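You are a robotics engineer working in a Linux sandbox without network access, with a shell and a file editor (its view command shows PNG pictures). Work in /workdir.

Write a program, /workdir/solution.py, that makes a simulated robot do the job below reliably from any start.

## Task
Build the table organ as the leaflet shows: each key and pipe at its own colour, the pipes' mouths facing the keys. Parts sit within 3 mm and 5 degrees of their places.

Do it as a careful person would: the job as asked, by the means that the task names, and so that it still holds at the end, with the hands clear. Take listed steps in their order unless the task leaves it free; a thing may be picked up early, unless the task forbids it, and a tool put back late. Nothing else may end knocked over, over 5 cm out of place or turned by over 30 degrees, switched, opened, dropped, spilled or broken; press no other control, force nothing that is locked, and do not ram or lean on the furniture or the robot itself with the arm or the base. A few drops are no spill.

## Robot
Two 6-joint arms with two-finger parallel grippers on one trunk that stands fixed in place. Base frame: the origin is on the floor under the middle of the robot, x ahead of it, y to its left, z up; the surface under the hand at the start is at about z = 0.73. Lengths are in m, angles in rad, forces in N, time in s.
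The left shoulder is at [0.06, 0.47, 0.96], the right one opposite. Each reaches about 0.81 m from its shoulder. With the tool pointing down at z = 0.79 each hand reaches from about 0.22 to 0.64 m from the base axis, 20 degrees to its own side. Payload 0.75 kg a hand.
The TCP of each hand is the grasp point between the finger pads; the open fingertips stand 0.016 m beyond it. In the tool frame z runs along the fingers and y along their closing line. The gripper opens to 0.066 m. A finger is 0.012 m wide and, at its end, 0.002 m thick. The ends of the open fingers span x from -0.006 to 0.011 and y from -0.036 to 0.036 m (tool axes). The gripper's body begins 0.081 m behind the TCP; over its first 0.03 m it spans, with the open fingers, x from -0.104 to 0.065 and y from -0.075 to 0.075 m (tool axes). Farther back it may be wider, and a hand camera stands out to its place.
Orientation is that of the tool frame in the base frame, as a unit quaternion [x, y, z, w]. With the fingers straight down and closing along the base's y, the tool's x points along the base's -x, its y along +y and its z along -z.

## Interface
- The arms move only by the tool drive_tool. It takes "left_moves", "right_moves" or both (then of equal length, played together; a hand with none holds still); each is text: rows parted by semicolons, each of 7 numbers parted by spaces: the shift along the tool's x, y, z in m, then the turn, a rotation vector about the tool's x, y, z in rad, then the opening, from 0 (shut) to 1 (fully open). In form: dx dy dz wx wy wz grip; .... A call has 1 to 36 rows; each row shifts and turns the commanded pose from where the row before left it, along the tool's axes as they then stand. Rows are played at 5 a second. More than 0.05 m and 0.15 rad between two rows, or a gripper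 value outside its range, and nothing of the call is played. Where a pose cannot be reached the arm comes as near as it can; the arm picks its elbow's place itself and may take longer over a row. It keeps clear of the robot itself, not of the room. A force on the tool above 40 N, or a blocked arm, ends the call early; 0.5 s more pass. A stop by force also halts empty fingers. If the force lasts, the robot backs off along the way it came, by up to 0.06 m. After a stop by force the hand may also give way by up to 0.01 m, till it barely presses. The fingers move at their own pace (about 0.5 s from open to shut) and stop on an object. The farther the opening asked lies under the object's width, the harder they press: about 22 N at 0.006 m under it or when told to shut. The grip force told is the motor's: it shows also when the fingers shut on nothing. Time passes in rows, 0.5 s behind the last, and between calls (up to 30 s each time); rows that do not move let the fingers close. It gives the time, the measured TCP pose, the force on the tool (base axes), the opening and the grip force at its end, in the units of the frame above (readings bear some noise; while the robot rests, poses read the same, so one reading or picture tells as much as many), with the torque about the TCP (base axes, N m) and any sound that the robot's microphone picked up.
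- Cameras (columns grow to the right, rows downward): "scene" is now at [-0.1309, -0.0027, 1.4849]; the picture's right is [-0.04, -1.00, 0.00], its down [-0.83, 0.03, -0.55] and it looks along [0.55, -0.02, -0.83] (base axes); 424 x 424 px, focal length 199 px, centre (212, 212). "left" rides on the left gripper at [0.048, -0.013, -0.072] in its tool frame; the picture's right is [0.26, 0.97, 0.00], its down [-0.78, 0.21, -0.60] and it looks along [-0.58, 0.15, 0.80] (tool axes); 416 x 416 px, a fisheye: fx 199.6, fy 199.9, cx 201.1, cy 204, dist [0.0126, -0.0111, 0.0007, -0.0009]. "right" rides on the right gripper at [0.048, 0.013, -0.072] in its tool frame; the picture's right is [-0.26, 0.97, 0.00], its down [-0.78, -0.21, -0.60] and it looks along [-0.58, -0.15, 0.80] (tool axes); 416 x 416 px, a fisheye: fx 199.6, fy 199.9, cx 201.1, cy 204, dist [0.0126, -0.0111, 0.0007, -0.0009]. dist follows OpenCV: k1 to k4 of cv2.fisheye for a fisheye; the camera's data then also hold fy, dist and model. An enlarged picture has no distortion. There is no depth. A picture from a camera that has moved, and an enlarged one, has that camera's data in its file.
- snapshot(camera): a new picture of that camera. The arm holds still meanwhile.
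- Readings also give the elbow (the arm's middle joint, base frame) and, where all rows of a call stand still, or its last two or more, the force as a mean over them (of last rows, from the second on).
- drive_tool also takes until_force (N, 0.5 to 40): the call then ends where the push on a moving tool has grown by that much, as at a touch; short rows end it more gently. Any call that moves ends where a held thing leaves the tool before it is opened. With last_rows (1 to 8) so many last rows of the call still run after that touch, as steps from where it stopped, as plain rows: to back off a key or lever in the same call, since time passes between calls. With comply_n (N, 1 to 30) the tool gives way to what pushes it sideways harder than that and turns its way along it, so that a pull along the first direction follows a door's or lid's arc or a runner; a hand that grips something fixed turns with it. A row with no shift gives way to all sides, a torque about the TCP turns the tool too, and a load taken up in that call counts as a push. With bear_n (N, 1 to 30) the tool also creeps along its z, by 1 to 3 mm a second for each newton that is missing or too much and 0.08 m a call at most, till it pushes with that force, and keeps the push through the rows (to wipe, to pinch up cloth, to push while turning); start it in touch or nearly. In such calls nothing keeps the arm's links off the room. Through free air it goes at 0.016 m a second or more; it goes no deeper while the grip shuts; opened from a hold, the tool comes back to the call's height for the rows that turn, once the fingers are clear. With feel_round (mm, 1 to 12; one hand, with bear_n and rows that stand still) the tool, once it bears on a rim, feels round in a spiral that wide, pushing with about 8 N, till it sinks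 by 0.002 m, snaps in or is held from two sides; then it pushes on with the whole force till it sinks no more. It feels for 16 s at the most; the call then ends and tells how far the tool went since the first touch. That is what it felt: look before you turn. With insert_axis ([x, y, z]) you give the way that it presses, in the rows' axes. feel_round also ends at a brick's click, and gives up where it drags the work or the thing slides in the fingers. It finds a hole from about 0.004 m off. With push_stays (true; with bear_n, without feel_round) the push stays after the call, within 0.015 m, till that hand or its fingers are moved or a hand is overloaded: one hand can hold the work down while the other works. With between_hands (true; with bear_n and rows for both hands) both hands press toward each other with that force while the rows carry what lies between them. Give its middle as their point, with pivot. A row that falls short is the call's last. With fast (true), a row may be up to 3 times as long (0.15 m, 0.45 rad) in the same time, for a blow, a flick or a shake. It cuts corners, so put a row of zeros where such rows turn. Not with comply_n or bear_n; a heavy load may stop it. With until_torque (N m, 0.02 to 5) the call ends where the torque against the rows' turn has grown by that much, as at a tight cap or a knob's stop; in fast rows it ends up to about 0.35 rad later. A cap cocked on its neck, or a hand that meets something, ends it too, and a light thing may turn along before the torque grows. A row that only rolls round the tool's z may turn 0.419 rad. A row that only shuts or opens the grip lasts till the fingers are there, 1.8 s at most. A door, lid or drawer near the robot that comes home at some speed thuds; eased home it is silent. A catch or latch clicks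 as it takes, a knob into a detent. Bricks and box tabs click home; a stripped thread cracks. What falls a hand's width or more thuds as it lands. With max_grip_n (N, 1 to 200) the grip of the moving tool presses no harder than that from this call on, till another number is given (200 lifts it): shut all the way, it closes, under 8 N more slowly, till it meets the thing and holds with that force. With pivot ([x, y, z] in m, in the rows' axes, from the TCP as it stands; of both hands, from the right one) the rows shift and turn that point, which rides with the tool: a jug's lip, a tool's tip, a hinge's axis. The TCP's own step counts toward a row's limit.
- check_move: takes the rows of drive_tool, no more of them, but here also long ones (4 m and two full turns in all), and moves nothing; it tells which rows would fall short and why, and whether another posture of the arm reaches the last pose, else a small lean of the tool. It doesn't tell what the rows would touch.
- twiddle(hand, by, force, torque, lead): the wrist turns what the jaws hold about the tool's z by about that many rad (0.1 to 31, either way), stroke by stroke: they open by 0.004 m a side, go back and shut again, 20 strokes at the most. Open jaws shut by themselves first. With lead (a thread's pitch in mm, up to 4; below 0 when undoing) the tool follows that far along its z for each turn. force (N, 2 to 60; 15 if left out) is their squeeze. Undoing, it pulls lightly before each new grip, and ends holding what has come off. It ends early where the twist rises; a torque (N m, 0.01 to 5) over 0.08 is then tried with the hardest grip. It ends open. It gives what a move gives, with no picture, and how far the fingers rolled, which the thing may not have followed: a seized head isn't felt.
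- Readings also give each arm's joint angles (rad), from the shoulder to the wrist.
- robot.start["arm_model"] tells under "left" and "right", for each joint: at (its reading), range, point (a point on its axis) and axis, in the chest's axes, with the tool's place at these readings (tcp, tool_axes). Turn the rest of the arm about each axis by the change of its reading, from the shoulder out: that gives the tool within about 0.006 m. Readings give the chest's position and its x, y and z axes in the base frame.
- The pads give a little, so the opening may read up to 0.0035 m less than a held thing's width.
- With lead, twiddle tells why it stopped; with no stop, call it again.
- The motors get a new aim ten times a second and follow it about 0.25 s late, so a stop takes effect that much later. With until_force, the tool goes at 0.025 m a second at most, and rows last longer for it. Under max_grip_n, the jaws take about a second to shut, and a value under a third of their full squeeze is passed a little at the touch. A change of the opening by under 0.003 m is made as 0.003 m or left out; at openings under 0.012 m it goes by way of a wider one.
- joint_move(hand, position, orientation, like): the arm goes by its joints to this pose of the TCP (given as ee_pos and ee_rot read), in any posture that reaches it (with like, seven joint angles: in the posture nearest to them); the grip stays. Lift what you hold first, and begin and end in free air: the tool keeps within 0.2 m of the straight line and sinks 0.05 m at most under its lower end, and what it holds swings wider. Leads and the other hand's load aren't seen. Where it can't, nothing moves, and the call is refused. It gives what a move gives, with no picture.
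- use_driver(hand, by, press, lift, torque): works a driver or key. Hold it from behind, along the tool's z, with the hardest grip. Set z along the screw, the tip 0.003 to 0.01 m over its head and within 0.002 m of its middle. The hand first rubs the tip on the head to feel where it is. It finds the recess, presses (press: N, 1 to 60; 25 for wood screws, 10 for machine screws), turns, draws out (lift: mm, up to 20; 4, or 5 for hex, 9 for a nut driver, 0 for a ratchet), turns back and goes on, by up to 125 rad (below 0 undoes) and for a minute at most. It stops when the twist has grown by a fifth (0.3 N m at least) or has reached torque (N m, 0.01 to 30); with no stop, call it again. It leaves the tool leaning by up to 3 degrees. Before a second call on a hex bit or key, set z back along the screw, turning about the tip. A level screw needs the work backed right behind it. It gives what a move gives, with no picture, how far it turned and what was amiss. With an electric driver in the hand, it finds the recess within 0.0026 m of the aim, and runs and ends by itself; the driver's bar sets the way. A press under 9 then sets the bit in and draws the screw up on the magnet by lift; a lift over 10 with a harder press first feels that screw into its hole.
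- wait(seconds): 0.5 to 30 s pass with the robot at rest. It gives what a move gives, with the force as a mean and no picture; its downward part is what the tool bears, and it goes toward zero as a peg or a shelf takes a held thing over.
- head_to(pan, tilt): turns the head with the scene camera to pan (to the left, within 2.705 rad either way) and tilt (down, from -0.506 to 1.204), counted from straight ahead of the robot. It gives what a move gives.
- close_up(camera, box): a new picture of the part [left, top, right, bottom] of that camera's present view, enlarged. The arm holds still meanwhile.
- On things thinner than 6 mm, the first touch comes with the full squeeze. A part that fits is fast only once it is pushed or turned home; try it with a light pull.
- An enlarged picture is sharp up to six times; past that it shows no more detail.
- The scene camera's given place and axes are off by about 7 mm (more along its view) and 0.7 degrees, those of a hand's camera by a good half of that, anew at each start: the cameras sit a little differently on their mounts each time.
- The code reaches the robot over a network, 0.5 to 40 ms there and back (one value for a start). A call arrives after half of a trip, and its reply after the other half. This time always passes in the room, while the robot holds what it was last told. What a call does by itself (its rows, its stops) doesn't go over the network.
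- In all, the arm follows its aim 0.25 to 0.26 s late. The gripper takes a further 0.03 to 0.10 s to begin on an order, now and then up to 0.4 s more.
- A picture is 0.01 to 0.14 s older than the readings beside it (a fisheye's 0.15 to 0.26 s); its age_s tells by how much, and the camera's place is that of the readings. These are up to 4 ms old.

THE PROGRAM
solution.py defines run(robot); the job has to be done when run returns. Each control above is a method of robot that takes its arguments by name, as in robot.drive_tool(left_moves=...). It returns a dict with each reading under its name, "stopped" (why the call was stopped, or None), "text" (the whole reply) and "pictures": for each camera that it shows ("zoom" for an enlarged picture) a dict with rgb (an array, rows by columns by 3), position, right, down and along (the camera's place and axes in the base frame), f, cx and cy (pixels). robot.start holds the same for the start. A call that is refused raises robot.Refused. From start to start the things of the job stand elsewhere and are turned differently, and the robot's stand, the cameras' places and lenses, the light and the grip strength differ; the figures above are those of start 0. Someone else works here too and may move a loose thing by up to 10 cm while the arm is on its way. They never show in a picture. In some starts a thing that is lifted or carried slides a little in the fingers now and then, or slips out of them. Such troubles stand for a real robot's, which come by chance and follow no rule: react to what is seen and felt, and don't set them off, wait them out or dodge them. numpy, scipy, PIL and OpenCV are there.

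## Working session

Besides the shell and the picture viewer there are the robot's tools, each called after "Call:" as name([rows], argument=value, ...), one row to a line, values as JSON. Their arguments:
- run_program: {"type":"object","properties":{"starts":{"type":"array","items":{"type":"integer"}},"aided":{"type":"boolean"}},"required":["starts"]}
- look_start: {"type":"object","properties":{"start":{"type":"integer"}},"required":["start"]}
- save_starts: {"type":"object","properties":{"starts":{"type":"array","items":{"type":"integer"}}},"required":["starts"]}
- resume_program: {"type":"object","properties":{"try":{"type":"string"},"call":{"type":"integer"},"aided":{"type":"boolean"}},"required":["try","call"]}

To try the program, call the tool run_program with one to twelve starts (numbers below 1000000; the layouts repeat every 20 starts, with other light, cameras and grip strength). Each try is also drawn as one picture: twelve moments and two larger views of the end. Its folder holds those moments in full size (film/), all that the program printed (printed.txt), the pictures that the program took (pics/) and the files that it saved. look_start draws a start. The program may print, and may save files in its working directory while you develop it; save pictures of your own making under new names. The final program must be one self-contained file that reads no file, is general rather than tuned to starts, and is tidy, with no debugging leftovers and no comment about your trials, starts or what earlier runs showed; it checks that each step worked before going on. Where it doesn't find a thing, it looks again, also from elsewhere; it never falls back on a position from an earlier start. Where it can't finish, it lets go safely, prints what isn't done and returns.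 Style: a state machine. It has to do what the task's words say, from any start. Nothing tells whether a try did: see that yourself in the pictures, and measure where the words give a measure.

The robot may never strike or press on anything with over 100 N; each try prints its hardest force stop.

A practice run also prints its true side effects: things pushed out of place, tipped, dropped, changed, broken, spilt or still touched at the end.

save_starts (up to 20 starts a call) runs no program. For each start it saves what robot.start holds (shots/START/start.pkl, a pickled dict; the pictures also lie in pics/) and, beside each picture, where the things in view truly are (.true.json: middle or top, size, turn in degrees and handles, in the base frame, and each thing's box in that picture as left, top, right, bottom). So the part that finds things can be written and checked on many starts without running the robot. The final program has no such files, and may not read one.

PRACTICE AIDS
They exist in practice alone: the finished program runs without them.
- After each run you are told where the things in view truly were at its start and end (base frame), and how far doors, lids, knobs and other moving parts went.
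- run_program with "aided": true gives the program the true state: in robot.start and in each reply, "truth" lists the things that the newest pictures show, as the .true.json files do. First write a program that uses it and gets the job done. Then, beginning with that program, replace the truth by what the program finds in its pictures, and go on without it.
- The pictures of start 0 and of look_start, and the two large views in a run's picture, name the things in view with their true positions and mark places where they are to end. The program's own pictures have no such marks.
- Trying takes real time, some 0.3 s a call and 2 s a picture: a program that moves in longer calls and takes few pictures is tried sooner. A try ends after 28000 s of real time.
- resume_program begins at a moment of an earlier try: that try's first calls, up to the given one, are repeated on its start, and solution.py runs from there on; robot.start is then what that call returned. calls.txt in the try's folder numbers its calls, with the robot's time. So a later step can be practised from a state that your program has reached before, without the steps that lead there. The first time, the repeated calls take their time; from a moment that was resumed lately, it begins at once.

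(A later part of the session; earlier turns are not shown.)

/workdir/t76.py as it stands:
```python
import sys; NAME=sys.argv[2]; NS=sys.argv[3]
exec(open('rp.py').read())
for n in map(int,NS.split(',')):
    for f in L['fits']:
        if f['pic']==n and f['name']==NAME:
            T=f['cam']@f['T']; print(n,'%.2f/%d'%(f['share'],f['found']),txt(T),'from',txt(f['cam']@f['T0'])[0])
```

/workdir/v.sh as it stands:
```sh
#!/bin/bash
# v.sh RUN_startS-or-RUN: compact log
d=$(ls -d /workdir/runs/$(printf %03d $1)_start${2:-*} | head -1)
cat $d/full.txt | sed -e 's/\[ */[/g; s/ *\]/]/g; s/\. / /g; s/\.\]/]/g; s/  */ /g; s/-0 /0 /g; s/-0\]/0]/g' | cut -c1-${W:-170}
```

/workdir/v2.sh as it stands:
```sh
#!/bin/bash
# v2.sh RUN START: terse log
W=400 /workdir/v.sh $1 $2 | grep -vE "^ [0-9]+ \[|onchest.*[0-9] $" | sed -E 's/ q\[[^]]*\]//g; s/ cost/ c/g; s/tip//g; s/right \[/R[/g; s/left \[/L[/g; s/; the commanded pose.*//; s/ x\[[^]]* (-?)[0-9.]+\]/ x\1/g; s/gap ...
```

Call:
run_program(starts=[334,307,308,310,312,313,315,316,317,319,338,354])

```text
start 334: the program ran to its end; ended at 1329 s after 1334 calls; force stops 0; side effects: none; picture: runs/050_start334/film.png
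truly, at the start (base frame, m): organ wind chest middle [0.551, 0.0, 0.769], turned 156.0 degrees; black key rail middle [0.24, 0.034, 0.748], turned -92.0 degrees; pipe rack board middle [0.299, -0.08, 0.75], turned -92.0 degrees; red organ key middle [0.464, -0.342, 0.738], turned -96.0 degrees; orange organ key middle [0.25, -0.441, 0.738], turned 176.0 degrees; yellow organ key middle [0.457, -0.453, 0.738], turned 95.0 degrees; green organ key middle [0.275, -0.28, 0.738], turned -84.0 degrees; teal organ key middle [0.441, -0.534, 0.738], turned 73.0 degrees; blue organ key middle [0.432, -0.397, 0.738], turned -89.0 degrees; purple organ key middle [0.246, -0.326, 0.738], turned -91.0 degrees; pink organ key middle [0.375, -0.218, 0.738], turned -30.0 degrees; red lipped organ pipe middle [0.402, 0.3, 0.841], turned -70.0 degrees; orange lipped organ pipe middle [0.377, 0.414, 0.833], turned -92.0 degrees; yellow lipped organ pipe middle [0.414, 0.244, 0.825], turned -73.0 degrees; green lipped organ pipe middle [0.39, 0.357, 0.821], turned -58.0 degrees; teal lipped organ pipe middle [0.319, 0.343, 0.815], turned -84.0 degrees
truly, at the end (base frame, m): organ wind chest middle [0.495, 0.012, 0.769], turned 157.0 degrees; black key rail middle [0.499, 0.019, 0.804], turned 157.0 degrees; pipe rack board middle [0.474, -0.04, 0.806], turned 157.0 degrees; red organ key middle [0.627, 0.001, 0.804], turned 157.0 degrees; orange organ key middle [0.595, 0.015, 0.804], turned 157.0 degrees; yellow organ key middle [0.56, 0.027, 0.804], turned 157.0 degrees; green organ key middle [0.528, 0.042, 0.804], turned 157.0 degrees; teal organ key middle [0.493, 0.057, 0.804], turned 158.0 degrees; blue organ key middle [0.462, 0.07, 0.804], turned 157.0 degrees;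 purple organ key middle [0.428, 0.084, 0.804], turned 157.0 degrees; pink organ key middle [0.395, 0.097, 0.804], turned 157.0 degrees; red lipped organ pipe middle [0.591, -0.087, 0.891], turned 157.0 degrees; orange lipped organ pipe middle [0.558, -0.073, 0.883], turned 157.0 degrees; yellow lipped organ pipe middle [0.524, -0.059, 0.875], turned 157.0 degrees; green lipped organ pipe middle [0.491, -0.045, 0.872], turned 157.0 degrees; teal lipped organ pipe middle [0.458, -0.031, 0.865], turned 157.0 degrees
Setback: the red key can't be taken to its place as it is held.
The organ is built.

start 307: the program ran to its end; ended at 1419 s after 1482 calls; force stops 0; side effects: none; picture: runs/050_start307/film.png
truly, at the start (base frame, m): organ wind chest middle [0.507, -0.026, 0.769], turned -90.0 degrees; black key rail middle [0.269, -0.088, 0.748], turned -92.0 degrees; pipe rack board middle [0.333, 0.051, 0.75], turned -92.0 degrees; red organ key middle [0.539, -0.341, 0.738], turned -73.0 degrees; orange organ key middle [0.335, -0.45, 0.738], turned -168.0 degrees; yellow organ key middle [0.471, -0.484, 0.738], turned -147.0 degrees; green organ key middle [0.355, -0.179, 0.738], turned -77.0 degrees; teal organ key middle [0.407, -0.467, 0.738], turned 6.0 degrees; blue organ key middle [0.361, -0.283, 0.738], turned -112.0 degrees; purple organ key middle [0.414, -0.363, 0.738], turned -97.0 degrees; pink organ key middle [0.541, -0.261, 0.738], turned -93.0 degrees; red lipped organ pipe middle [0.558, 0.262, 0.841], turned -92.0 degrees; orange lipped organ pipe middle [0.579, 0.377, 0.833], turned -114.0 degrees; yellow lipped organ pipe middle [0.547, 0.205, 0.825], turned -95.0 degrees; green lipped organ pipe middle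 [0.568, 0.319, 0.821], turned -80.0 degrees; teal lipped organ pipe middle [0.497, 0.332, 0.815], turned -106.0 degrees
truly, at the end (base frame, m): organ wind chest middle [0.507, -0.026, 0.769], turned -90.0 degrees; black key rail middle [0.499, -0.026, 0.805], turned 90.0 degrees; pipe rack board middle [0.563, -0.026, 0.806], turned -90.0 degrees; red organ key middle [0.467, 0.101, 0.804], turned -90.0 degrees; orange organ key middle [0.466, 0.063, 0.804], turned -90.0 degrees; yellow organ key middle [0.466, 0.027, 0.804], turned -90.0 degrees; green organ key middle [0.467, -0.008, 0.804], turned -90.0 degrees; teal organ key middle [0.467, -0.044, 0.804], turned -89.0 degrees; blue organ key middle [0.467, -0.08, 0.804], turned -90.0 degrees; purple organ key middle [0.466, -0.116, 0.804], turned -90.0 degrees; pink organ key middle [0.467, -0.153, 0.804], turned -90.0 degrees; red lipped organ pipe middle [0.562, 0.1, 0.891], turned -89.0 degrees; orange lipped organ pipe middle [0.561, 0.064, 0.883], turned -90.0 degrees; yellow lipped organ pipe middle [0.562, 0.028, 0.875], turned -91.0 degrees; green lipped organ pipe middle [0.562, -0.008, 0.872], turned -90.0 degrees; teal lipped organ pipe middle [0.562, -0.044, 0.865], turned -90.0 degrees
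Setback: the red key can't be taken to its place as it is held.
Setback: the orange pipe doesn't sit right.
Setback: the red pipe doesn't sit right.
Setback: the red pipe doesn't sit right.
The organ is built.

start 308: the program ran to its end; ended at 1283 s after 1317 calls; force stops 0; side effects: none; picture: runs/050_start308/film.png
truly, at the start (base frame, m): organ wind chest middle [0.44, -0.062, 0.769], turned -93.0 degrees; black key rail middle [0.222, 0.103, 0.748], turned -87.0 degrees; pipe rack board middle [0.287, -0.056, 0.75], turned -87.0 degrees; red organ key middle [0.494, -0.342, 0.738], turned -107.0 degrees; orange organ key middle [0.299, -0.406, 0.738], turned 112.0 degrees; yellow organ key middle [0.5, -0.499, 0.738], turned 36.0 degrees; green organ key middle [0.254, -0.293, 0.738], turned -75.0 degrees; teal organ key middle [0.296, -0.477, 0.738], turned -61.0 degrees; blue organ key middle [0.457, -0.403, 0.738], turned -79.0 degrees; purple organ key middle [0.36, -0.341, 0.738], turned -73.0 degrees; pink organ key middle [0.517, -0.281, 0.738], turned 75.0 degrees; red lipped organ pipe middle [0.439, 0.271, 0.841], turned -80.0 degrees; orange lipped organ pipe middle [0.435, 0.388, 0.833], turned -102.0 degrees; yellow lipped organ pipe middle [0.441, 0.213, 0.825], turned -83.0 degrees; green lipped organ pipe middle [0.437, 0.329, 0.821], turned -68.0 degrees; teal lipped organ pipe middle [0.365, 0.327, 0.815], turned -94.0 degrees
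truly, at the end (base frame, m): organ wind chest middle [0.44, -0.062, 0.769], turned -93.0 degrees; black key rail middle [0.432, -0.061, 0.805], turned 87.0 degrees; pipe rack board middle [0.497, -0.065, 0.806], turned 87.0 degrees; red organ key middle [0.406, 0.065, 0.804], turned -92.0 degrees; orange organ key middle [0.406, 0.031, 0.804], turned -93.0 degrees; yellow organ key middle [0.403, -0.007, 0.804], turned -93.0 degrees; green organ key middle [0.401, -0.042, 0.804], turned -93.0 degrees; teal organ key middle [0.399, -0.078, 0.804], turned -93.0 degrees; blue organ key middle [0.397, -0.113, 0.804], turned -93.0 degrees; purple organ key middle [0.396, -0.149, 0.804], turned -93.0 degrees; pink organ key middle [0.394, -0.186, 0.804], turned -93.0 degrees; red lipped organ pipe middle [0.502, 0.061, 0.891], turned -93.0 degrees; orange lipped organ pipe middle [0.5, 0.025, 0.883], turned -92.0 degrees; yellow lipped organ pipe middle [0.497, -0.011, 0.875], turned -92.0 degrees; green lipped organ pipe middle [0.496, -0.046, 0.872], turned -93.0 degrees; teal lipped organ pipe middle [0.494, -0.083, 0.865], turned -93.0 degrees
Setback: the red key doesn't go in.
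Setback: the red key doesn't go in.
The organ is built.

start 310: the program ran to its end; ended at 1198 s after 1263 calls; force stops 0; side effects: none; picture: runs/050_start310/film.png
truly, at the start (base frame, m): organ wind chest middle [0.543, -0.15, 0.769], turned -93.0 degrees; black key rail middle [0.317, -0.207, 0.748], turned -90.0 degrees; pipe rack board middle [0.397, -0.115, 0.75], turned -87.0 degrees; red organ key middle [0.666, -0.389, 0.738], turned -109.0 degrees; orange organ key middle [0.324, -0.467, 0.738], turned 18.0 degrees; yellow organ key middle [0.557, -0.582, 0.738], turned -85.0 degrees; green organ key middle [0.401, -0.377, 0.738], turned -95.0 degrees; teal organ key middle [0.458, -0.509, 0.738], turned 50.0 degrees; blue organ key middle [0.633, -0.505, 0.738], turned -45.0 degrees; purple organ key middle [0.416, -0.434, 0.738], turned -77.0 degrees; pink organ key middle [0.554, -0.425, 0.738], turned -90.0 degrees; red lipped organ pipe middle [0.566, 0.153, 0.841], turned -111.0 degrees; orange lipped organ pipe middle [0.623, 0.254, 0.833], turned -133.0 degrees; yellow lipped organ pipe middle [0.537, 0.102, 0.825], turned -114.0 degrees; green lipped organ pipe middle [0.594, 0.203, 0.821], turned -99.0 degrees; teal lipped organ pipe middle [0.532, 0.239, 0.815], turned -125.0 degrees
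truly, at the end (base frame, m): organ wind chest middle [0.543, -0.15, 0.769], turned -93.0 degrees; black key rail middle [0.536, -0.15, 0.805], turned 87.0 degrees; pipe rack board middle [0.599, -0.153, 0.806], turned -93.0 degrees; red organ key middle [0.51, -0.022, 0.804], turned -93.0 degrees; orange organ key middle [0.508, -0.059, 0.804], turned -92.0 degrees; yellow organ key middle [0.506, -0.095, 0.804], turned -93.0 degrees; green organ key middle [0.504, -0.131, 0.804], turned -93.0 degrees; teal organ key middle [0.503, -0.167, 0.804], turned -93.0 degrees; blue organ key middle [0.502, -0.202, 0.804], turned -93.0 degrees; purple organ key middle [0.499, -0.239, 0.804], turned -93.0 degrees; pink organ key middle [0.497, -0.274, 0.804], turned -93.0 degrees; red lipped organ pipe middle [0.603, -0.027, 0.891], turned -93.0 degrees; orange lipped organ pipe middle [0.602, -0.064, 0.883], turned -93.0 degrees; yellow lipped organ pipe middle [0.6, -0.099, 0.875], turned -93.0 degrees; green lipped organ pipe middle [0.598, -0.135, 0.872], turned -92.0 degrees; teal lipped organ pipe middle [0.596, -0.172, 0.865], turned -93.0 degrees
Setback: the red pipe doesn't sit right.
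The organ is built.

start 312: the program ran to its end; ended at 1520 s after 1596 calls; force stops 0; side effects: none; picture: runs/050_start312/film.png
truly, at the start (base frame, m): organ wind chest middle [0.526, -0.037, 0.769], turned -89.0 degrees; black key rail middle [0.318, 0.0, 0.748], turned -86.0 degrees; pipe rack board middle [0.38, 0.002, 0.75], turned -90.0 degrees; red organ key middle [0.542, -0.348, 0.738], turned -92.0 degrees; orange organ key middle [0.344, -0.412, 0.738], turned -69.0 degrees; yellow organ key middle [0.582, -0.556, 0.738], turned 53.0 degrees; green organ key middle [0.429, -0.282, 0.738], turned -50.0 degrees; teal organ key middle [0.463, -0.578, 0.738], turned 148.0 degrees; blue organ key middle [0.485, -0.47, 0.738], turned 147.0 degrees; purple organ key middle [0.357, -0.357, 0.738], turned -92.0 degrees; pink organ key middle [0.551, -0.278, 0.738], turned -96.0 degrees; red lipped organ pipe middle [0.604, 0.309, 0.841], turned -66.0 degrees; orange lipped organ pipe middle [0.571, 0.421, 0.833], turned -88.0 degrees; yellow lipped organ pipe middle [0.62, 0.253, 0.825], turned -69.0 degrees; green lipped organ pipe middle [0.587, 0.364, 0.821], turned -54.0 degrees; teal lipped organ pipe middle [0.518, 0.345, 0.815], turned -80.0 degrees
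truly, at the end (base frame, m): organ wind chest middle [0.527, -0.036, 0.769], turned -89.0 degrees; black key rail middle [0.519, -0.036, 0.805], turned -89.0 degrees; pipe rack board middle [0.582, -0.035, 0.806], turned -89.0 degrees; red organ key middle [0.485, 0.09, 0.804], turned -89.0 degrees; orange organ key middle [0.486, 0.053, 0.804], turned -89.0 degrees; yellow organ key middle [0.486, 0.017, 0.804], turned -89.0 degrees; green organ key middle [0.487, -0.02, 0.804], turned -89.0 degrees; teal organ key middle [0.487, -0.055, 0.804], turned -89.0 degrees; blue organ key middle [0.487, -0.092, 0.804], turned -89.0 degrees; purple organ key middle [0.488, -0.128, 0.804], turned -89.0 degrees; pink organ key middle [0.489, -0.163, 0.804], turned -89.0 degrees; red lipped organ pipe middle [0.579, 0.091, 0.891], turned -89.0 degrees; orange lipped organ pipe middle [0.579, 0.055, 0.883], turned -89.0 degrees; yellow lipped organ pipe middle [0.58, 0.018, 0.875], turned -89.0 degrees; green lipped organ pipe middle [0.581, -0.017, 0.872], turned -89.0 degrees; teal lipped organ pipe middle [0.581, -0.053, 0.865], turned -90.0 degrees
Setback: the red key can't be taken to its place as it is held.
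Setback: the purple key doesn't go in.
Setback: the orange pipe doesn't sit right.
Setback: the orange pipe isn't where it was.
Setback: the orange pipe isn't where it was.
Setback: the orange pipe isn't where it was.
Setback: the orange pipe isn't where it was.
Setback: the orange pipe isn't in the hand as it should be.
The organ is built.

start 313: the program ran to its end; ended at 1330 s after 1315 calls; force stops 0; side effects: none; picture: runs/050_start313/film.png
truly, at the start (base frame, m): organ wind chest middle [0.461, -0.056, 0.769], turned -90.0 degrees; black key rail middle [0.275, -0.03, 0.748], turned -93.0 degrees; pipe rack board middle [0.335, -0.059, 0.75], turned -90.0 degrees; red organ key middle [0.502, -0.338, 0.738], turned -74.0 degrees; orange organ key middle [0.35, -0.406, 0.738], turned -79.0 degrees; yellow organ key middle [0.547, -0.533, 0.738], turned 140.0 degrees; green organ key middle [0.382, -0.277, 0.738], turned -91.0 degrees; teal organ key middle [0.438, -0.516, 0.738], turned -99.0 degrees; blue organ key middle [0.483, -0.387, 0.738], turned -93.0 degrees; purple organ key middle [0.325, -0.347, 0.738], turned -82.0 degrees; pink organ key middle [0.545, -0.282, 0.738], turned -78.0 degrees; red lipped organ pipe middle [0.585, 0.275, 0.841], turned -56.0 degrees; orange lipped organ pipe middle [0.533, 0.379, 0.833], turned -78.0 degrees; yellow lipped organ pipe middle [0.611, 0.223, 0.825], turned -59.0 degrees; green lipped organ pipe middle [0.559, 0.326, 0.821], turned -44.0 degrees; teal lipped organ pipe middle [0.494, 0.295, 0.815], turned -70.0 degrees
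truly, at the end (base frame, m): organ wind chest middle [0.462, -0.055, 0.769], turned -90.0 degrees; black key rail middle [0.455, -0.055, 0.805], turned -90.0 degrees; pipe rack board middle [0.518, -0.055, 0.806], turned -90.0 degrees; red organ key middle [0.421, 0.071, 0.804], turned -91.0 degrees; orange organ key middle [0.422, 0.035, 0.804], turned -90.0 degrees; yellow organ key middle [0.423, -0.002, 0.804], turned -90.0 degrees; green organ key middle [0.422, -0.036, 0.804], turned -90.0 degrees; teal organ key middle [0.423, -0.073, 0.804], turned -90.0 degrees; blue organ key middle [0.422, -0.11, 0.804], turned -90.0 degrees; purple organ key middle [0.422, -0.145, 0.804], turned -90.0 degrees; pink organ key middle [0.423, -0.18, 0.804], turned -90.0 degrees; red lipped organ pipe middle [0.517, 0.071, 0.891], turned -89.0 degrees; orange lipped organ pipe middle [0.517, 0.035, 0.883], turned -89.0 degrees; yellow lipped organ pipe middle [0.517, -0.001, 0.875], turned -90.0 degrees; green lipped organ pipe middle [0.517, -0.037, 0.872], turned -90.0 degrees; teal lipped organ pipe middle [0.517, -0.073, 0.865], turned -90.0 degrees
Setback: the red pipe doesn't sit right.
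The organ is built.

start 315: the program ran to its end; ended at 1341 s after 1448 calls; force stops 0; side effects: none; picture: runs/050_start315/film.png
truly, at the start (base frame, m): organ wind chest middle [0.469, 0.015, 0.769], turned -90.0 degrees; black key rail middle [0.273, 0.045, 0.748], turned -89.0 degrees; pipe rack board middle [0.346, -0.025, 0.75], turned -91.0 degrees; red organ key middle [0.504, -0.297, 0.738], turned -93.0 degrees; orange organ key middle [0.342, -0.362, 0.738], turned -64.0 degrees; yellow organ key middle [0.573, -0.452, 0.738], turned -130.0 degrees; green organ key middle [0.309, -0.233, 0.738], turned -75.0 degrees; teal organ key middle [0.436, -0.507, 0.738], turned -51.0 degrees; blue organ key middle [0.596, -0.283, 0.738], turned -177.0 degrees; purple organ key middle [0.378, -0.297, 0.738], turned -83.0 degrees; pink organ key middle [0.502, -0.222, 0.738], turned -113.0 degrees; red lipped organ pipe middle [0.597, 0.343, 0.841], turned -68.0 degrees; orange lipped organ pipe middle [0.569, 0.456, 0.833], turned -90.0 degrees; yellow lipped organ pipe middle [0.612, 0.287, 0.825], turned -71.0 degrees; green lipped organ pipe middle [0.584, 0.399, 0.821], turned -56.0 degrees; teal lipped organ pipe middle [0.513, 0.382, 0.815], turned -82.0 degrees
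truly, at the end (base frame, m): organ wind chest middle [0.47, 0.015, 0.769], turned -90.0 degrees; black key rail middle [0.462, 0.015, 0.805], turned 90.0 degrees; pipe rack board middle [0.526, 0.014, 0.806], turned -90.0 degrees; red organ key middle [0.431, 0.142, 0.804], turned -90.0 degrees; orange organ key middle [0.43, 0.106, 0.804], turned -90.0 degrees; yellow organ key middle [0.431, 0.07, 0.804], turned -91.0 degrees; green organ key middle [0.429, 0.033, 0.804], turned -91.0 degrees; teal organ key middle [0.43, -0.002, 0.804], turned -90.0 degrees; blue organ key middle [0.429, -0.039, 0.804], turned -90.0 degrees; purple organ key middle [0.428, -0.074, 0.804], turned -91.0 degrees; pink organ key middle [0.43, -0.11, 0.804], turned -90.0 degrees; red lipped organ pipe middle [0.525, 0.141, 0.891], turned -90.0 degrees; orange lipped organ pipe middle [0.525, 0.105, 0.883], turned -90.0 degrees; yellow lipped organ pipe middle [0.525, 0.069, 0.875], turned -90.0 degrees; green lipped organ pipe middle [0.525, 0.032, 0.872], turned -90.0 degrees; teal lipped organ pipe middle [0.524, -0.003, 0.865], turned -91.0 degrees
Setback: the red key can't be taken to its place as it is held.
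Setback: the right arm was stopped: stopped in row 7 (right hand): the held thing left the tool; the commanded pose is now the measured one.
Setback: the green pipe doesn't sit right.
The organ is built.

start 316: the program ran to its end; ended at 1317 s after 1387 calls; force stops 0; side effects: none; picture: runs/050_start316/film.png
truly, at the start (base frame, m): organ wind chest middle [0.482, 0.014, 0.769], turned -83.0 degrees; black key rail middle [0.255, -0.033, 0.748], turned -89.0 degrees; pipe rack board middle [0.322, -0.031, 0.75], turned -91.0 degrees; red organ key middle [0.488, -0.298, 0.738], turned -86.0 degrees; orange organ key middle [0.397, -0.391, 0.738], turned -172.0 degrees; yellow organ key middle [0.561, -0.487, 0.738], turned 5.0 degrees; green organ key middle [0.311, -0.24, 0.738], turned -86.0 degrees; teal organ key middle [0.302, -0.416, 0.738], turned -165.0 degrees; blue organ key middle [0.507, -0.359, 0.738], turned -105.0 degrees; purple organ key middle [0.334, -0.293, 0.738], turned -84.0 degrees; pink organ key middle [0.467, -0.217, 0.738], turned -94.0 degrees; red lipped organ pipe middle [0.488, 0.345, 0.841], turned -73.0 degrees; orange lipped organ pipe middle [0.47, 0.46, 0.833], turned -95.0 degrees; yellow lipped organ pipe middle [0.496, 0.287, 0.825], turned -76.0 degrees; green lipped organ pipe middle [0.479, 0.402, 0.821], turned -61.0 degrees; teal lipped organ pipe middle [0.408, 0.391, 0.815], turned -87.0 degrees
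truly, at the end (base frame, m): organ wind chest middle [0.484, 0.013, 0.769], turned -83.0 degrees; black key rail middle [0.476, 0.011, 0.804], turned -83.0 degrees; pipe rack board middle [0.539, 0.02, 0.806], turned -83.0 degrees; red organ key middle [0.428, 0.132, 0.804], turned -83.0 degrees; orange organ key middle [0.432, 0.096, 0.804], turned -83.0 degrees; yellow organ key middle [0.438, 0.062, 0.804], turned -83.0 degrees; green organ key middle [0.442, 0.026, 0.804], turned -83.0 degrees; teal organ key middle [0.447, -0.009, 0.804], turned -83.0 degrees; blue organ key middle [0.452, -0.046, 0.804], turned -83.0 degrees; purple organ key middle [0.455, -0.081, 0.804], turned -83.0 degrees; pink organ key middle [0.46, -0.117, 0.804], turned -83.0 degrees; red lipped organ pipe middle [0.523, 0.145, 0.891], turned -83.0 degrees; orange lipped organ pipe middle [0.527, 0.109, 0.883], turned -82.0 degrees; yellow lipped organ pipe middle [0.531, 0.073, 0.875], turned -83.0 degrees; green lipped organ pipe middle [0.536, 0.037, 0.872], turned -84.0 degrees; teal lipped organ pipe middle [0.54, 0.002, 0.865], turned -83.0 degrees
Setback: the red key can't be taken to its place as it is held.
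Setback: the green pipe doesn't sit right.
Setback: the red pipe doesn't sit right.
The organ is built.

start 317: the program ran to its end; ended at 1218 s after 1289 calls; force stops 0; side effects: none; picture: runs/050_start317/film.png
truly, at the start (base frame, m): organ wind chest middle [0.441, -0.096, 0.769], turned -88.0 degrees; black key rail middle [0.24, -0.09, 0.748], turned -89.0 degrees; pipe rack board middle [0.299, -0.12, 0.75], turned -89.0 degrees; red organ key middle [0.477, -0.391, 0.738], turned -80.0 degrees; orange organ key middle [0.345, -0.51, 0.738], turned -96.0 degrees; yellow organ key middle [0.476, -0.53, 0.738], turned -108.0 degrees; green organ key middle [0.288, -0.335, 0.738], turned -96.0 degrees; teal organ key middle [0.23, -0.453, 0.738], turned -17.0 degrees; blue organ key middle [0.465, -0.459, 0.738], turned -65.0 degrees; purple organ key middle [0.354, -0.413, 0.738], turned -112.0 degrees; pink organ key middle [0.466, -0.325, 0.738], turned -106.0 degrees; red lipped organ pipe middle [0.36, 0.249, 0.841], turned -64.0 degrees; orange lipped organ pipe middle [0.324, 0.36, 0.833], turned -86.0 degrees; yellow lipped organ pipe middle [0.377, 0.193, 0.825], turned -67.0 degrees; green lipped organ pipe middle [0.342, 0.304, 0.821], turned -52.0 degrees; teal lipped organ pipe middle [0.273, 0.283, 0.815], turned -78.0 degrees
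truly, at the end (base frame, m): organ wind chest middle [0.441, -0.097, 0.769], turned -88.0 degrees; black key rail middle [0.433, -0.096, 0.805], turned 92.0 degrees; pipe rack board middle [0.497, -0.095, 0.806], turned -88.0 degrees; red organ key middle [0.395, 0.028, 0.804], turned -88.0 degrees; orange organ key middle [0.396, -0.008, 0.804], turned -88.0 degrees; yellow organ key middle [0.398, -0.043, 0.804], turned -88.0 degrees; green organ key middle [0.4, -0.081, 0.804], turned -88.0 degrees; teal organ key middle [0.401, -0.116, 0.804], turned -88.0 degrees; blue organ key middle [0.404, -0.152, 0.804], turned -88.0 degrees; purple organ key middle [0.405, -0.189, 0.804], turned -88.0 degrees; pink organ key middle [0.407, -0.224, 0.804], turned -88.0 degrees; red lipped organ pipe middle [0.49, 0.031, 0.891], turned -87.0 degrees; orange lipped organ pipe middle [0.492, -0.004, 0.883], turned -88.0 degrees; yellow lipped organ pipe middle [0.493, -0.04, 0.875], turned -87.0 degrees; green lipped organ pipe middle [0.495, -0.076, 0.872], turned -87.0 degrees; teal lipped organ pipe middle [0.496, -0.112, 0.865], turned -88.0 degrees
Setback: the teal key isn't where it was.
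Setback: the red pipe doesn't sit right.
The organ is built.

start 319: the program ran to its end; ended at 1325 s after 1416 calls; force stops 0; side effects: none; picture: runs/050_start319/film.png
truly, at the start (base frame, m): organ wind chest middle [0.484, 0.017, 0.769], turned -88.0 degrees; black key rail middle [0.249, -0.061, 0.748], turned -90.0 degrees; pipe rack board middle [0.298, 0.025, 0.75], turned -91.0 degrees; red organ key middle [0.601, -0.286, 0.738], turned -5.0 degrees; orange organ key middle [0.312, -0.347, 0.738], turned -110.0 degrees; yellow organ key middle [0.544, -0.481, 0.738], turned 125.0 degrees; green organ key middle [0.365, -0.218, 0.738], turned 100.0 degrees; teal organ key middle [0.324, -0.402, 0.738], turned 89.0 degrees; blue organ key middle [0.547, -0.392, 0.738], turned -124.0 degrees; purple organ key middle [0.428, -0.335, 0.738], turned -105.0 degrees; pink organ key middle [0.475, -0.246, 0.738], turned 93.0 degrees; red lipped organ pipe middle [0.512, 0.322, 0.841], turned -75.0 degrees; orange lipped organ pipe middle [0.497, 0.438, 0.833], turned -97.0 degrees; yellow lipped organ pipe middle [0.52, 0.265, 0.825], turned -78.0 degrees; green lipped organ pipe middle [0.505, 0.379, 0.821], turned -63.0 degrees; teal lipped organ pipe middle [0.433, 0.371, 0.815], turned -89.0 degrees
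truly, at the end (base frame, m): organ wind chest middle [0.485, 0.017, 0.769], turned -88.0 degrees; black key rail middle [0.477, 0.016, 0.805], turned -88.0 degrees; pipe rack board middle [0.541, 0.018, 0.806], turned -88.0 degrees; red organ key middle [0.44, 0.141, 0.804], turned -88.0 degrees; orange organ key middle [0.442, 0.106, 0.804], turned -88.0 degrees; yellow organ key middle [0.443, 0.069, 0.804], turned -88.0 degrees; green organ key middle [0.444, 0.033, 0.804], turned -87.0 degrees; teal organ key middle [0.446, -0.003, 0.804], turned -88.0 degrees; blue organ key middle [0.448, -0.039, 0.804], turned -87.0 degrees; purple organ key middle [0.449, -0.075, 0.804], turned -87.0 degrees; pink organ key middle [0.45, -0.111, 0.804], turned -88.0 degrees; red lipped organ pipe middle [0.534, 0.145, 0.891], turned -87.0 degrees; orange lipped organ pipe middle [0.536, 0.109, 0.883], turned -88.0 degrees; yellow lipped organ pipe middle [0.538, 0.073, 0.875], turned -88.0 degrees; green lipped organ pipe middle [0.539, 0.036, 0.872], turned -88.0 degrees; teal lipped organ pipe middle [0.54, 0.0, 0.865], turned -88.0 degrees
Setback: the red key can't be taken to its place as it is held.
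Setback: the red pipe doesn't sit right.
The organ is built.

start 338: the program ran to its end; ended at 1796 s after 1776 calls; force stops 0; side effects: none; picture: runs/050_start338/film.png
truly, at the start (base frame, m): organ wind chest middle [0.529, -0.015, 0.769], turned -177.0 degrees; black key rail middle [0.215, 0.072, 0.748], turned -89.0 degrees; pipe rack board middle [0.302, -0.027, 0.75], turned -95.0 degrees; red organ key middle [0.549, -0.377, 0.738], turned 10.0 degrees; orange organ key middle [0.246, -0.388, 0.738], turned -117.0 degrees; yellow organ key middle [0.423, -0.531, 0.738], turned -125.0 degrees; green organ key middle [0.269, -0.292, 0.738], turned -134.0 degrees; teal organ key middle [0.313, -0.526, 0.738], turned 21.0 degrees; blue organ key middle [0.443, -0.394, 0.738], turned -73.0 degrees; purple organ key middle [0.392, -0.334, 0.738], turned 96.0 degrees; pink organ key middle [0.45, -0.236, 0.738], turned -125.0 degrees; red lipped organ pipe middle [0.548, 0.215, 0.841], turned -57.0 degrees; orange lipped organ pipe middle [0.5, 0.321, 0.833], turned -79.0 degrees; yellow lipped organ pipe middle [0.573, 0.163, 0.825], turned -60.0 degrees; green lipped organ pipe middle [0.524, 0.268, 0.821], turned -45.0 degrees; teal lipped organ pipe middle [0.459, 0.239, 0.815], turned -71.0 degrees
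truly, at the end (base frame, m): organ wind chest middle [0.428, -0.019, 0.769], turned 169.0 degrees; black key rail middle [0.429, -0.011, 0.805], turned -11.0 degrees; pipe rack board middle [0.417, -0.073, 0.806], turned 169.0 degrees; red organ key middle [0.559, -0.003, 0.804], turned 169.0 degrees; orange organ key middle [0.524, 0.004, 0.804], turned 169.0 degrees; yellow organ key middle [0.49, 0.011, 0.804], turned 169.0 degrees; green organ key middle [0.454, 0.017, 0.804], turned 169.0 degrees; teal organ key middle [0.419, 0.025, 0.804], turned 168.0 degrees; blue organ key middle [0.383, 0.032, 0.804], turned 169.0 degrees; purple organ key middle [0.348, 0.037, 0.804], turned 169.0 degrees; pink organ key middle [0.313, 0.045, 0.804], turned 169.0 degrees; red lipped organ pipe middle [0.541, -0.096, 0.891], turned 169.0 degrees; orange lipped organ pipe middle [0.506, -0.09, 0.883], turned 169.0 degrees; yellow lipped organ pipe middle [0.471, -0.083, 0.875], turned 170.0 degrees; green lipped organ pipe middle [0.436, -0.075, 0.872], turned 169.0 degrees; teal lipped organ pipe middle [0.4, -0.069, 0.865], turned 169.0 degrees
Setback: the left arm was stopped: stopped (left hand): the held thing left the tool; the commanded pose is now the measured one.
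Setback: the red pipe doesn't sit right.
Setback: the orange pipe doesn't sit right.
Setback: the yellow pipe doesn't sit right.
Setback: the yellow pipe isn't where it was.
Setback: the yellow pipe doesn't sit right.
Setback: the yellow pipe hasn't come free.
Setback: the yellow pipe isn't where it was.
Setback: the yellow pipe isn't where it was.
Setback: the yellow pipe hasn't come free.
Setback: the yellow pipe isn't where it was.
Setback: the orange pipe doesn't sit right.
Not in place: yellow pipe.

start 354: the program ran to its end; ended at 1711 s after 1748 calls; force stops 0; side effects: none; picture: runs/050_start354/film.png
truly, at the start (base frame, m): organ wind chest middle [0.551, 0.0, 0.769], turned 156.0 degrees; black key rail middle [0.24, 0.034, 0.748], turned -92.0 degrees; pipe rack board middle [0.299, -0.08, 0.75], turned -92.0 degrees; red organ key middle [0.464, -0.342, 0.738], turned -96.0 degrees; orange organ key middle [0.25, -0.441, 0.738], turned 176.0 degrees; yellow organ key middle [0.457, -0.453, 0.738], turned 95.0 degrees; green organ key middle [0.275, -0.28, 0.738], turned -84.0 degrees; teal organ key middle [0.441, -0.534, 0.738], turned 73.0 degrees; blue organ key middle [0.432, -0.397, 0.738], turned -89.0 degrees; purple organ key middle [0.247, -0.326, 0.738], turned -91.0 degrees; pink organ key middle [0.375, -0.218, 0.738], turned -30.0 degrees; red lipped organ pipe middle [0.401, 0.301, 0.841], turned -70.0 degrees; orange lipped organ pipe middle [0.377, 0.415, 0.833], turned -92.0 degrees; yellow lipped organ pipe middle [0.414, 0.244, 0.825], turned -73.0 degrees; green lipped organ pipe middle [0.39, 0.357, 0.821], turned -58.0 degrees; teal lipped organ pipe middle [0.319, 0.343, 0.815], turned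 -84.0 degrees
truly, at the end (base frame, m): organ wind chest middle [0.497, 0.011, 0.769], turned 157.0 degrees; black key rail middle [0.501, 0.019, 0.805], turned 157.0 degrees; pipe rack board middle [0.476, -0.04, 0.806], turned -23.0 degrees; red organ key middle [0.63, -0.001, 0.804], turned 157.0 degrees; orange organ key middle [0.597, 0.014, 0.804], turned 157.0 degrees; yellow organ key middle [0.562, 0.027, 0.804], turned 157.0 degrees; green organ key middle [0.529, 0.042, 0.804], turned 157.0 degrees; teal organ key middle [0.495, 0.055, 0.804], turned 157.0 degrees; blue organ key middle [0.463, 0.069, 0.804], turned 157.0 degrees; purple organ key middle [0.429, 0.082, 0.804], turned 157.0 degrees; pink organ key middle [0.396, 0.096, 0.804], turned 158.0 degrees; red lipped organ pipe middle [0.593, -0.087, 0.891], turned 157.0 degrees; orange lipped organ pipe middle [0.56, -0.073, 0.883], turned 159.0 degrees; yellow lipped organ pipe middle [0.527, -0.06, 0.875], turned 157.0 degrees; green lipped organ pipe middle [0.493, -0.046, 0.872], turned 161.0 degrees; teal lipped organ pipe middle [0.46, -0.032, 0.865], turned 157.0 degrees
Setback: the red key can't be taken to its place as it is held.
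Setback: the yellow pipe doesn't sit right.
Setback: the yellow pipe hasn't come free.
Setback: the yellow pipe isn't where it was.
Setback: the yellow pipe has to be set in anew.
Setback: the yellow pipe isn't in the hand as it should be.
Setback: the yellow pipe isn't in the hand as it should be.
Setback: the red pipe doesn't sit right.
Setback: the red pipe doesn't sit right.
The organ is built.
```

```bash
cd /workdir && ./v2.sh 50 338 | awk '/yellow pipe doesn/{f=1} f' | grep -v "nofit.*\(purple\|pink\|teal\|blue\)" | awk '/nofit/{c++; if(c>2) next} !/nofit/{c=0} {print}' | head -64 | cut -c1-112; echo ======; ./v2.sh 50 312 | awk '/orange pipe doesn/{f=1} f' | awk '/nofit/{c++; if(c>1) next} !/nofit/{c=0} {print}' | head -36 | cut -c1-112
```

```text
Setback: the yellow pipe doesn't sit right.
survey [1147] missing [] chest [434.3 -16.42] 169.4
[1150 1172s] yellow pipe: R[0 0 161] z[-0.6 0 -0.8] x- g16 c0.21
 nofit 1170 yellow pipe 0.48 88
 found 1171 yellow pipe [476 -79 786] [170 -1 0] 0.83 [0 0 0 0]
Setback: the yellow pipe isn't where it was.
survey [1181] missing [] chest [434.31 -16.41] 169.4
 near 1190 yellow pipe facing 0.91
 examined yellow pipe [0.52 0 0 0]
 closed [1214] w23.2
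 straightened [1224] yellow pipe R[0 0 160] z[-0.3 0 -0.9] x g16 c0.10
 onchest 1232 yellow pipe [-0.8 1.8 40.5 -0.3 -1.9 1.5] 0.75/52 0.85/72 BAD
Setback: the yellow pipe doesn't sit right.
survey [1235] missing [] chest [434.31 -16.4] 169.5
 examined yellow pipe [0.52 0 0 0]
[1238 1251s] yellow pipe: R[0 0 161] z[-0.6 0 -0.8] x g16 c0.20
 closed [1259] w24.1
 next [1262] R[0 -1 161] z[-0.6 0 -0.8] x g14 c0.06 | L[0 6 75] z[0 1 0] x g14 c0.00
Setback: the yellow pipe hasn't come free.
survey [1273] missing [] chest [434.28 -16.35] 169.5
 examined yellow pipe [0.52 0 0 0]
[1276 1286s] yellow pipe: R[0 0 161] z[0 -0.6 -0.8] x g16 c0.18
 nofit 1286 yellow pipe 0.38 23
 nofit 1287 yellow pipe 0.48 21
 found 1287 yellow pipe [495 139 757] [116 7 85] 0.80 [0 0 -0.37 -0.69]
Setback: the yellow pipe isn't where it was.
survey [1296] missing [] chest [434.29 -16.34] 169.4
 near 1304 yellow pipe facing 0.24
 nofit 1304 yellow pipe 0.40 26
 nofit 1304 yellow pipe 0.38 26
 examined yellow pipe [0 0 -0.37 -0.69]
[1304 1317s] yellow pipe: L[0 0 112] z[0.3 -0.7 -0.6] x- g11 c11.49
 nofit 1312 yellow pipe 0.45 73
 nofit 1312 yellow pipe 0.40 72
Setback: the yellow pipe isn't where it was.
 nofit 1336 yellow pipe 0.41 26
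 nofit 1336 yellow pipe 0.42 28
 found 1336 yellow pipe [489 -86 805] [168 1 -6] 0.78 [0 0 0 -0.33]
survey [1336] missing [] chest [434.29 -16.34] 169.4
 near 1345 yellow pipe facing 0.90
 nofit 1345 yellow pipe 0.31 21
 examined yellow pipe [0 0 0 -0.33]
[1345 1363s] yellow pipe: R[0 0 119] z[-0.6 0 -0.8] x g16 c16.30
 closed [1369] w24.1
 next [1372] R[2 -1 119] z[-0.6 0 -0.8] x g14 c0.20 | L[0 6 75] z[0 1 0] x- g14 c0.00
Setback: the yellow pipe hasn't come free.
survey [1384] missing [] chest [434.33 -16.44] 169.5
 near 1393 yellow pipe facing -0.82
 nofit 1393 yellow pipe 0.44 38
 nofit 1393 yellow pipe 0.41 40
 near 1403 yellow pipe facing 0.96
 nofit 1403 yellow pipe 0.35 38
 examined yellow pipe [0 0 -0.25 -0.63]
[1403 1422s] yellow pipe: R[0 0 161] z[0 -0.6 -0.8] x- g16 c0.19
 nofit 1414 yellow pipe 0.38 49
 nofit 1414 yellow pipe 0.37 40
 found 1415 yellow pipe [477 -81 786] [170 0 0] 0.96 [0 0 0 -0.68]
Setback: the yellow pipe isn't where it was.
survey [1424] missing [] chest [434.32 -16.45] 169.5
 onchest 1425 orange pipe [0 0 0.5 -0.2 -1.9 -2.7] 0.82/64 0.84/66 BAD
 near 1431 orange pipe facing 0.91
 onchest 1431 orange pipe [0.5 0.2 1.2 0.6 -1.6 -2.2] 0.70/38 0.80/44 BAD
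Setback: the orange pipe doesn't sit right.
survey [1439] missing [] chest [434.33 -16.45] 169.5
======
Setback: the orange pipe doesn't sit right.
survey [1381] missing [] chest [528.2 -41.87] -89.5
Setback: the orange pipe isn't where it was.
survey [1402] missing [] chest [528.2 -41.87] -89.5
 miss [1413] [1.2 -0.1 4] along -0.7
Setback: the orange pipe isn't where it was.
survey [1426] missing [] chest [528.19 -41.84] -89.4
Setback: the orange pipe isn't where it was.
survey [1446] missing [] chest [528.18 -41.87] -89.5
Setback: the orange pipe isn't where it was.
survey [1465] missing [] chest [528.18 -41.86] -89.5
 closed [1482] w24.1
Setback: the orange pipe isn't in the hand as it should be.
 next [1490] L[0 0 159] z[1 0 -0.2] x- g14 c0.02 | R[0 -7 75] z[0 -1 0] x- g14 c0.00
 REFUSED 1493 
 closed [1519] w24.1
 next [1528] R[0 -5 74] z[0 -1 0] x- g14 c0.40 | L[0 -5 178] z[0 1 -0.2] x g14 c0.00
 closed [1548] w24.1
 next [1556] L[0 -5 178] z[0 1 -0.2] x g5 c8.01
The organ is built.
real 1651s cpu 169s
```

```bash
cd /workdir && grep -E "snapshot|close_up" runs/050_start338/calls.txt | awk '$1>=1140 && $1<=1290 {printf "%s%s ", $1, ($NF=="close_up"?"z":"")}'; echo; grep -E "snapshot|close_up" runs/050_start312/calls.txt | awk '$1>=1384 && $1<=1490 {printf "%s%s ", $1, ($NF=="close_up"?"z":"")}'; echo; python t76.py 50.338 "yellow pipe" $(seq -s, 1140 1290) 2>/dev/null | cut -c1-100 | awk '{k[$1]++; if(k[$1]<=2) print}' | head -50; grep -n "onchest.*yellow pipe" runs/050_start338/full.txt | head -3 | cut -c1-120
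```

```text
1144z 1145z 1146z 1147z 1148z 1149z 1150z 1158 1162 1166 1170 1171 1179z 1180z 1181z 1182z 1183z 1184z 1190 1201 1205 1209 1213 1217z 1218 1221z 1222 1226 1232z 1233z 1234z 1235z 1236z 1237z 1238z 1246 1250 1254 1258 1262 1271z 1272z 1273z 1274z 1275z 1276z 1283 1286 1287 
1384z 1391 1400z 1401z 1402z 1403z 1404z 1405z 1410 1414 1418 1424z 1425z 1426z 1427z 1428z 1429z 1435 1444z 1445z 1446z 1447z 1448z 1449z 1455 1463z 1464z 1465z 1466z 1467z 1468z 1473 1477 1481 1484z 1485 1488z 1489 
1144 0.82/59 ([478.0, -81.0, 785.0], [169.0, -0.0, -0.0]) from [478.0, -81.0, 785.0]
1144 0.85/76 ([479.0, -79.0, 825.0], [168.0, -1.0, -2.0]) from [478.0, -81.0, 785.0]
1147 0.83/71 ([478.0, -78.0, 826.0], [169.0, -1.0, -2.0]) from [479.0, -79.0, 827.0]
1150 0.82/71 ([478.0, -78.0, 826.0], [170.0, -1.0, -2.0]) from [478.0, -78.0, 826.0]
1158 0.66/73 ([476.0, -79.0, 819.0], [170.0, -0.0, -3.0]) from [478.0, -78.0, 826.0]
1162 0.57/82 ([476.0, -80.0, 814.0], [170.0, 0.0, -4.0]) from [476.0, -79.0, 819.0]
1166 0.55/98 ([473.0, -80.0, 812.0], [170.0, 0.0, -5.0]) from [476.0, -80.0, 814.0]
1170 0.48/88 ([470.0, -79.0, 813.0], [170.0, 0.0, -6.0]) from [473.0, -80.0, 812.0]
1171 0.07/6 ([466.0, -11.0, 735.0], [-47.0, -0.0, -0.0]) from [466.0, -8.0, 736.0]
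1171 0.26/11 ([451.0, 3.0, 736.0], [-12.0, -0.0, 0.0]) from [461.0, -4.0, 736.0]
1181 0.80/55 ([477.0, -79.0, 786.0], [170.0, -1.0, -0.0]) from [476.0, -79.0, 786.0]
1184 0.75/52 ([477.0, -79.0, 786.0], [170.0, -1.0, -0.0]) from [477.0, -79.0, 786.0]
1190 0.74/69 ([480.0, -83.0, 786.0], [170.0, -0.0, 0.0]) from [477.0, -79.0, 786.0]
1190 0.55/51 ([480.0, -80.0, 783.0], [-100.0, 0.0, 1.0]) from [477.0, -79.0, 786.0]
1201 0.98/82 ([477.0, -79.0, 786.0], [169.0, -1.0, -0.0]) from [477.0, -79.0, 786.0]
1205 0.95/152 ([477.0, -79.0, 786.0], [169.0, -1.0, -0.0]) from [477.0, -79.0, 786.0]
1209 0.99/158 ([477.0, -80.0, 786.0], [169.0, -0.0, -0.0]) from [477.0, -79.0, 786.0]
1213 0.99/159 ([477.0, -80.0, 786.0], [169.0, -0.0, -0.0]) from [477.0, -80.0, 786.0]
1218 0.97/155 ([477.0, -79.0, 787.0], [169.0, -0.0, -0.0]) from [478.0, -79.0, 786.0]
1218 0.73/8 ([480.0, -80.0, 784.0], [169.0, -1.0, 1.0]) from [478.0, -80.0, 784.0]
1222 0.98/157 ([477.0, -80.0, 786.0], [170.0, 0.0, -0.0]) from [476.0, -80.0, 786.0]
1222 0.89/8 ([478.0, -82.0, 785.0], [170.0, 0.0, 0.0]) from [478.0, -81.0, 785.0]
1226 0.99/83 ([477.0, -80.0, 787.0], [170.0, 0.0, -0.0]) from [477.0, -80.0, 787.0]
1226 1.00/84 ([477.0, -80.0, 787.0], [170.0, 0.0, -0.0]) from [477.0, -80.0, 787.0]
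1232 0.75/52 ([478.0, -81.0, 785.0], [170.0, 0.0, -0.0]) from [478.0, -81.0, 785.0]
1232 0.85/72 ([479.0, -83.0, 825.0], [171.0, -0.0, -2.0]) from [478.0, -81.0, 785.0]
1235 0.80/63 ([477.0, -82.0, 826.0], [170.0, -0.0, -2.0]) from [479.0, -83.0, 827.0]
1238 0.80/63 ([477.0, -83.0, 825.0], [170.0, -0.0, -2.0]) from [477.0, -82.0, 826.0]
1246 0.58/65 ([496.0, -88.0, 824.0], [169.0, -0.0, -2.0]) from [477.0, -83.0, 825.0]
1250 0.95/76 ([505.0, -88.0, 807.0], [170.0, 0.0, -2.0]) from [496.0, -88.0, 824.0]
1254 0.99/159 ([506.0, -89.0, 805.0], [170.0, 0.0, -2.0]) from [505.0, -88.0, 807.0]
1258 0.99/159 ([507.0, -88.0, 804.0], [170.0, 0.0, -2.0]) from [506.0, -89.0, 805.0]
1262 0.91/147 ([509.0, -89.0, 860.0], [170.0, 0.0, -1.0]) from [507.0, -88.0, 859.0]
1273 0.74/72 ([495.0, -87.0, 855.0], [168.0, 0.0, -2.0]) from [509.0, -89.0, 860.0]
1276 0.78/73 ([495.0, -86.0, 855.0], [168.0, -0.0, -2.0]) from [495.0, -87.0, 855.0]
1283 0.54/38 ([487.0, -101.0, 855.0], [170.0, 0.0, -2.0]) from [495.0, -86.0, 855.0]
1286 0.38/23 ([479.0, -103.0, 850.0], [170.0, 0.0, -2.0]) from [487.0, -101.0, 855.0]
1287 0.41/12 ([509.0, -63.0, 732.0], [-38.0, -1.0, -1.0]) from [506.0, -18.0, 736.0]
1287 0.59/16 ([510.0, -61.0, 733.0], [-11.0, -1.0, -0.0]) from [504.0, -16.0, 736.0]
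182:   onchest 994 yellow pipe [-0.2  0.1 -0.3 -0.1 -0.3 -0.3] 0.82/135 0.88/139 
197:   onchest 1086 yellow pipe [-0.  -0.1  0.1 -0.2 -0.5 -0.4] 0.85/63 0.86/65 
212:   onchest 1144 yellow pipe [-0.8 -2.4 40.6 -1.4 -2.  -0.9] 0.82/59 0.85/76 BAD
```

```bash
cd /workdir && python t76.py 50.312 "orange pipe" 1384,1391,1410,1414,1418,1435,1455,1473,1477,1481,1485,1489 2>/dev/null | cut -c1-100 | awk '{k[$1]++; if(k[$1]<=1) print}'; grep "onchest.*orange pipe" runs/050_start312/full.txt | cut -c1-120; ./v2.sh 50 354 | awk '/yellow pipe: /{f=1} f' | grep -v "^survey" | awk '/nofit/{c++; if(c>1) next} !/nofit/{c=0} {print}' | head -34 | cut -c1-105; grep "onchest.*green pipe" runs/050_start354/full.txt | cut -c1-120;  python show.py 50.312 1391,1418,1485 3
```

```text
1384 0.82/85 ([584.0, 49.0, 787.0], [-89.0, -2.0, 2.0]) from [584.0, 49.0, 787.0]
1391 0.00/0 ([584.0, 49.0, 787.0], [-89.0, -2.0, 2.0]) from [584.0, 49.0, 787.0]
1410 0.77/43 ([583.0, 49.0, 787.0], [-89.0, -2.0, 2.0]) from [584.0, 49.0, 787.0]
1414 0.91/70 ([584.0, 49.0, 787.0], [-89.0, -0.0, 2.0]) from [583.0, 49.0, 787.0]
1418 0.00/0 ([584.0, 49.0, 787.0], [-89.0, -0.0, 2.0]) from [584.0, 49.0, 787.0]
1435 0.00/0 ([584.0, 49.0, 789.0], [-89.0, -1.0, 2.0]) from [584.0, 49.0, 789.0]
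1455 1.00/10 ([583.0, 49.0, 790.0], [-92.0, -1.0, 2.0]) from [582.0, 49.0, 790.0]
1473 0.94/62 ([582.0, 49.0, 790.0], [-89.0, -0.0, 2.0]) from [581.0, 49.0, 790.0]
1477 0.96/75 ([582.0, 48.0, 791.0], [-89.0, 0.0, 2.0]) from [582.0, 49.0, 790.0]
1481 0.99/93 ([583.0, 48.0, 791.0], [-89.0, 0.0, 2.0]) from [582.0, 48.0, 791.0]
1485 0.98/88 ([582.0, 49.0, 790.0], [-89.0, -0.0, 2.0]) from [583.0, 48.0, 790.0]
1489 0.00/0 ([584.0, 48.0, 790.0], [-89.0, -0.0, -0.0]) from [584.0, 48.0, 790.0]
   onchest 996 orange pipe [ 1.4 -0.1 -1.3 -0.7  0.4  0.1] 0.93/157 0.91/153 BAD
   onchest 1002 orange pipe [-0.2 -0.   0.1  0.  -0.1 -0.2] 0.84/118 0.83/116 
   onchest 1050 orange pipe [-0.1  0.1  0.1  0.2 -0.2 -0.2] 0.84/118 0.83/116 
   onchest 1378 orange pipe [-0.1  0.1  0.5 -1.8  1.7 -0.8] 0.83/115 0.82/114 BAD
   onchest 1579 orange pipe [-0.6  0.4  0.2  0.2 -0.1 -0.7] 0.87/151 0.86/149 
   onchest 1586 orange pipe [-0.2  0.1  0.2  0.1 -0.1 -1.1] 0.80/112 0.80/111 
   onchest 1587 orange pipe [-0.2  0.1  0.2  0.1 -0.1 -1.1] 0.79/110 0.81/112 
[1037 1017s] yellow pipe: L[0 0 160] z[0.3 0 -0.9] x g16 c0.09
 closed [1053] w23.1
 next [1056] L[0 0 159] z[0.3 0 -0.9] x g14 c0.50 | R[0 0 120] z[-0.8 0 -0.6] x g14 c0.00
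 closed [1079] w23.1
 next [1088] R[0 0 119] z[-0.8 0 -0.6] x g14 c0.90
 miss [1104] [2.3 -1.5 3.4] along -3.4
[1127 1108s] green pipe: L[0 0 112] z[-0.6 0 -0.8] x- g16 c0.61
 closed [1147] w22.4
 next [1150] L[0 0 112] z[-0.6 0 -0.8] x- g14 c1.35
 miss [1160] [1.2 -0.9 6.8] along -6.8
 onchest 1186 yellow pipe [-2.7 6.2 37.5 -0.2 -0.5 -1.6] 0.68/44 0.75/66 BAD
 near 1192 yellow pipe facing 0.85
Setback: the yellow pipe doesn't sit right.
[1203 1183s] yellow pipe: L[0 0 163] z[-0.9 0 -0.4] x g16 c0.48
 miss [1212] [-3.5 -3.2 -1] along -1.3
 closed [1224] w24.1
 next [1227] L[4 1 166] z[-0.9 0 -0.5] x g14 c10.58
Setback: the yellow pipe hasn't come free.
[1240 1216s] yellow pipe: R[0 0 143] z[-0.9 0 -0.4] x g16 c0.85
 nofit 1248 yellow pipe 0.43 63
 found 1249 yellow pipe [523 -58 787] [158 0 -1] 0.93 [0 0 0 0]
Setback: the yellow pipe isn't where it was.
 near 1266 yellow pipe facing 0.86
 examined yellow pipe [0.57 0 0 0]
 closed [1286] w23.4
Setback: the yellow pipe has to be set in anew.
 next [1298] L[-3 0 121] z[-0.7 0 -0.7] x- g14 c12.36
Setback: the yellow pipe isn't in the hand as it should be.
 next [1316] L[-9 0 126] z[-0.8 0 -0.7] x- g14 c13.01
Setback: the yellow pipe isn't in the hand as it should be.
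 next [1348] L[-9 0 126] z[-0.7 0 -0.7] x- g14 c0.04 | R[0 6 75] z[0 1 0] x g14 c0.00
 closed [1368] w23.4
 next [1376] R[0 6 77] z[0 1 0] x g14 c0.29 | L[0 0 120] z[-0.8 0 -0.6] x g14 c0.00
 closed [1396] w23.1
   onchest 1180 green pipe [-0.3  0.2 -0.5 -0.2 -0.4  0.1] 0.74/113 0.75/114 
   onchest 1186 green pipe [-0.1  0.1  0.3 -0.  -0.7 -0.4] 0.88/90 0.89/91 
   onchest 1437 green pipe [-0.1  0.1  0.2 -0.2 -0.5  1.8] 0.91/94 0.91/93 
   onchest 1546 green pipe [-0.1 -0.   0.1 -0.2 -0.4  1.9] 0.89/91 0.91/93 
   onchest 1739 green pipe [-0.   0.1  0.2 -0.  -0.5  2.3] 0.99/69 1.00/69 
```

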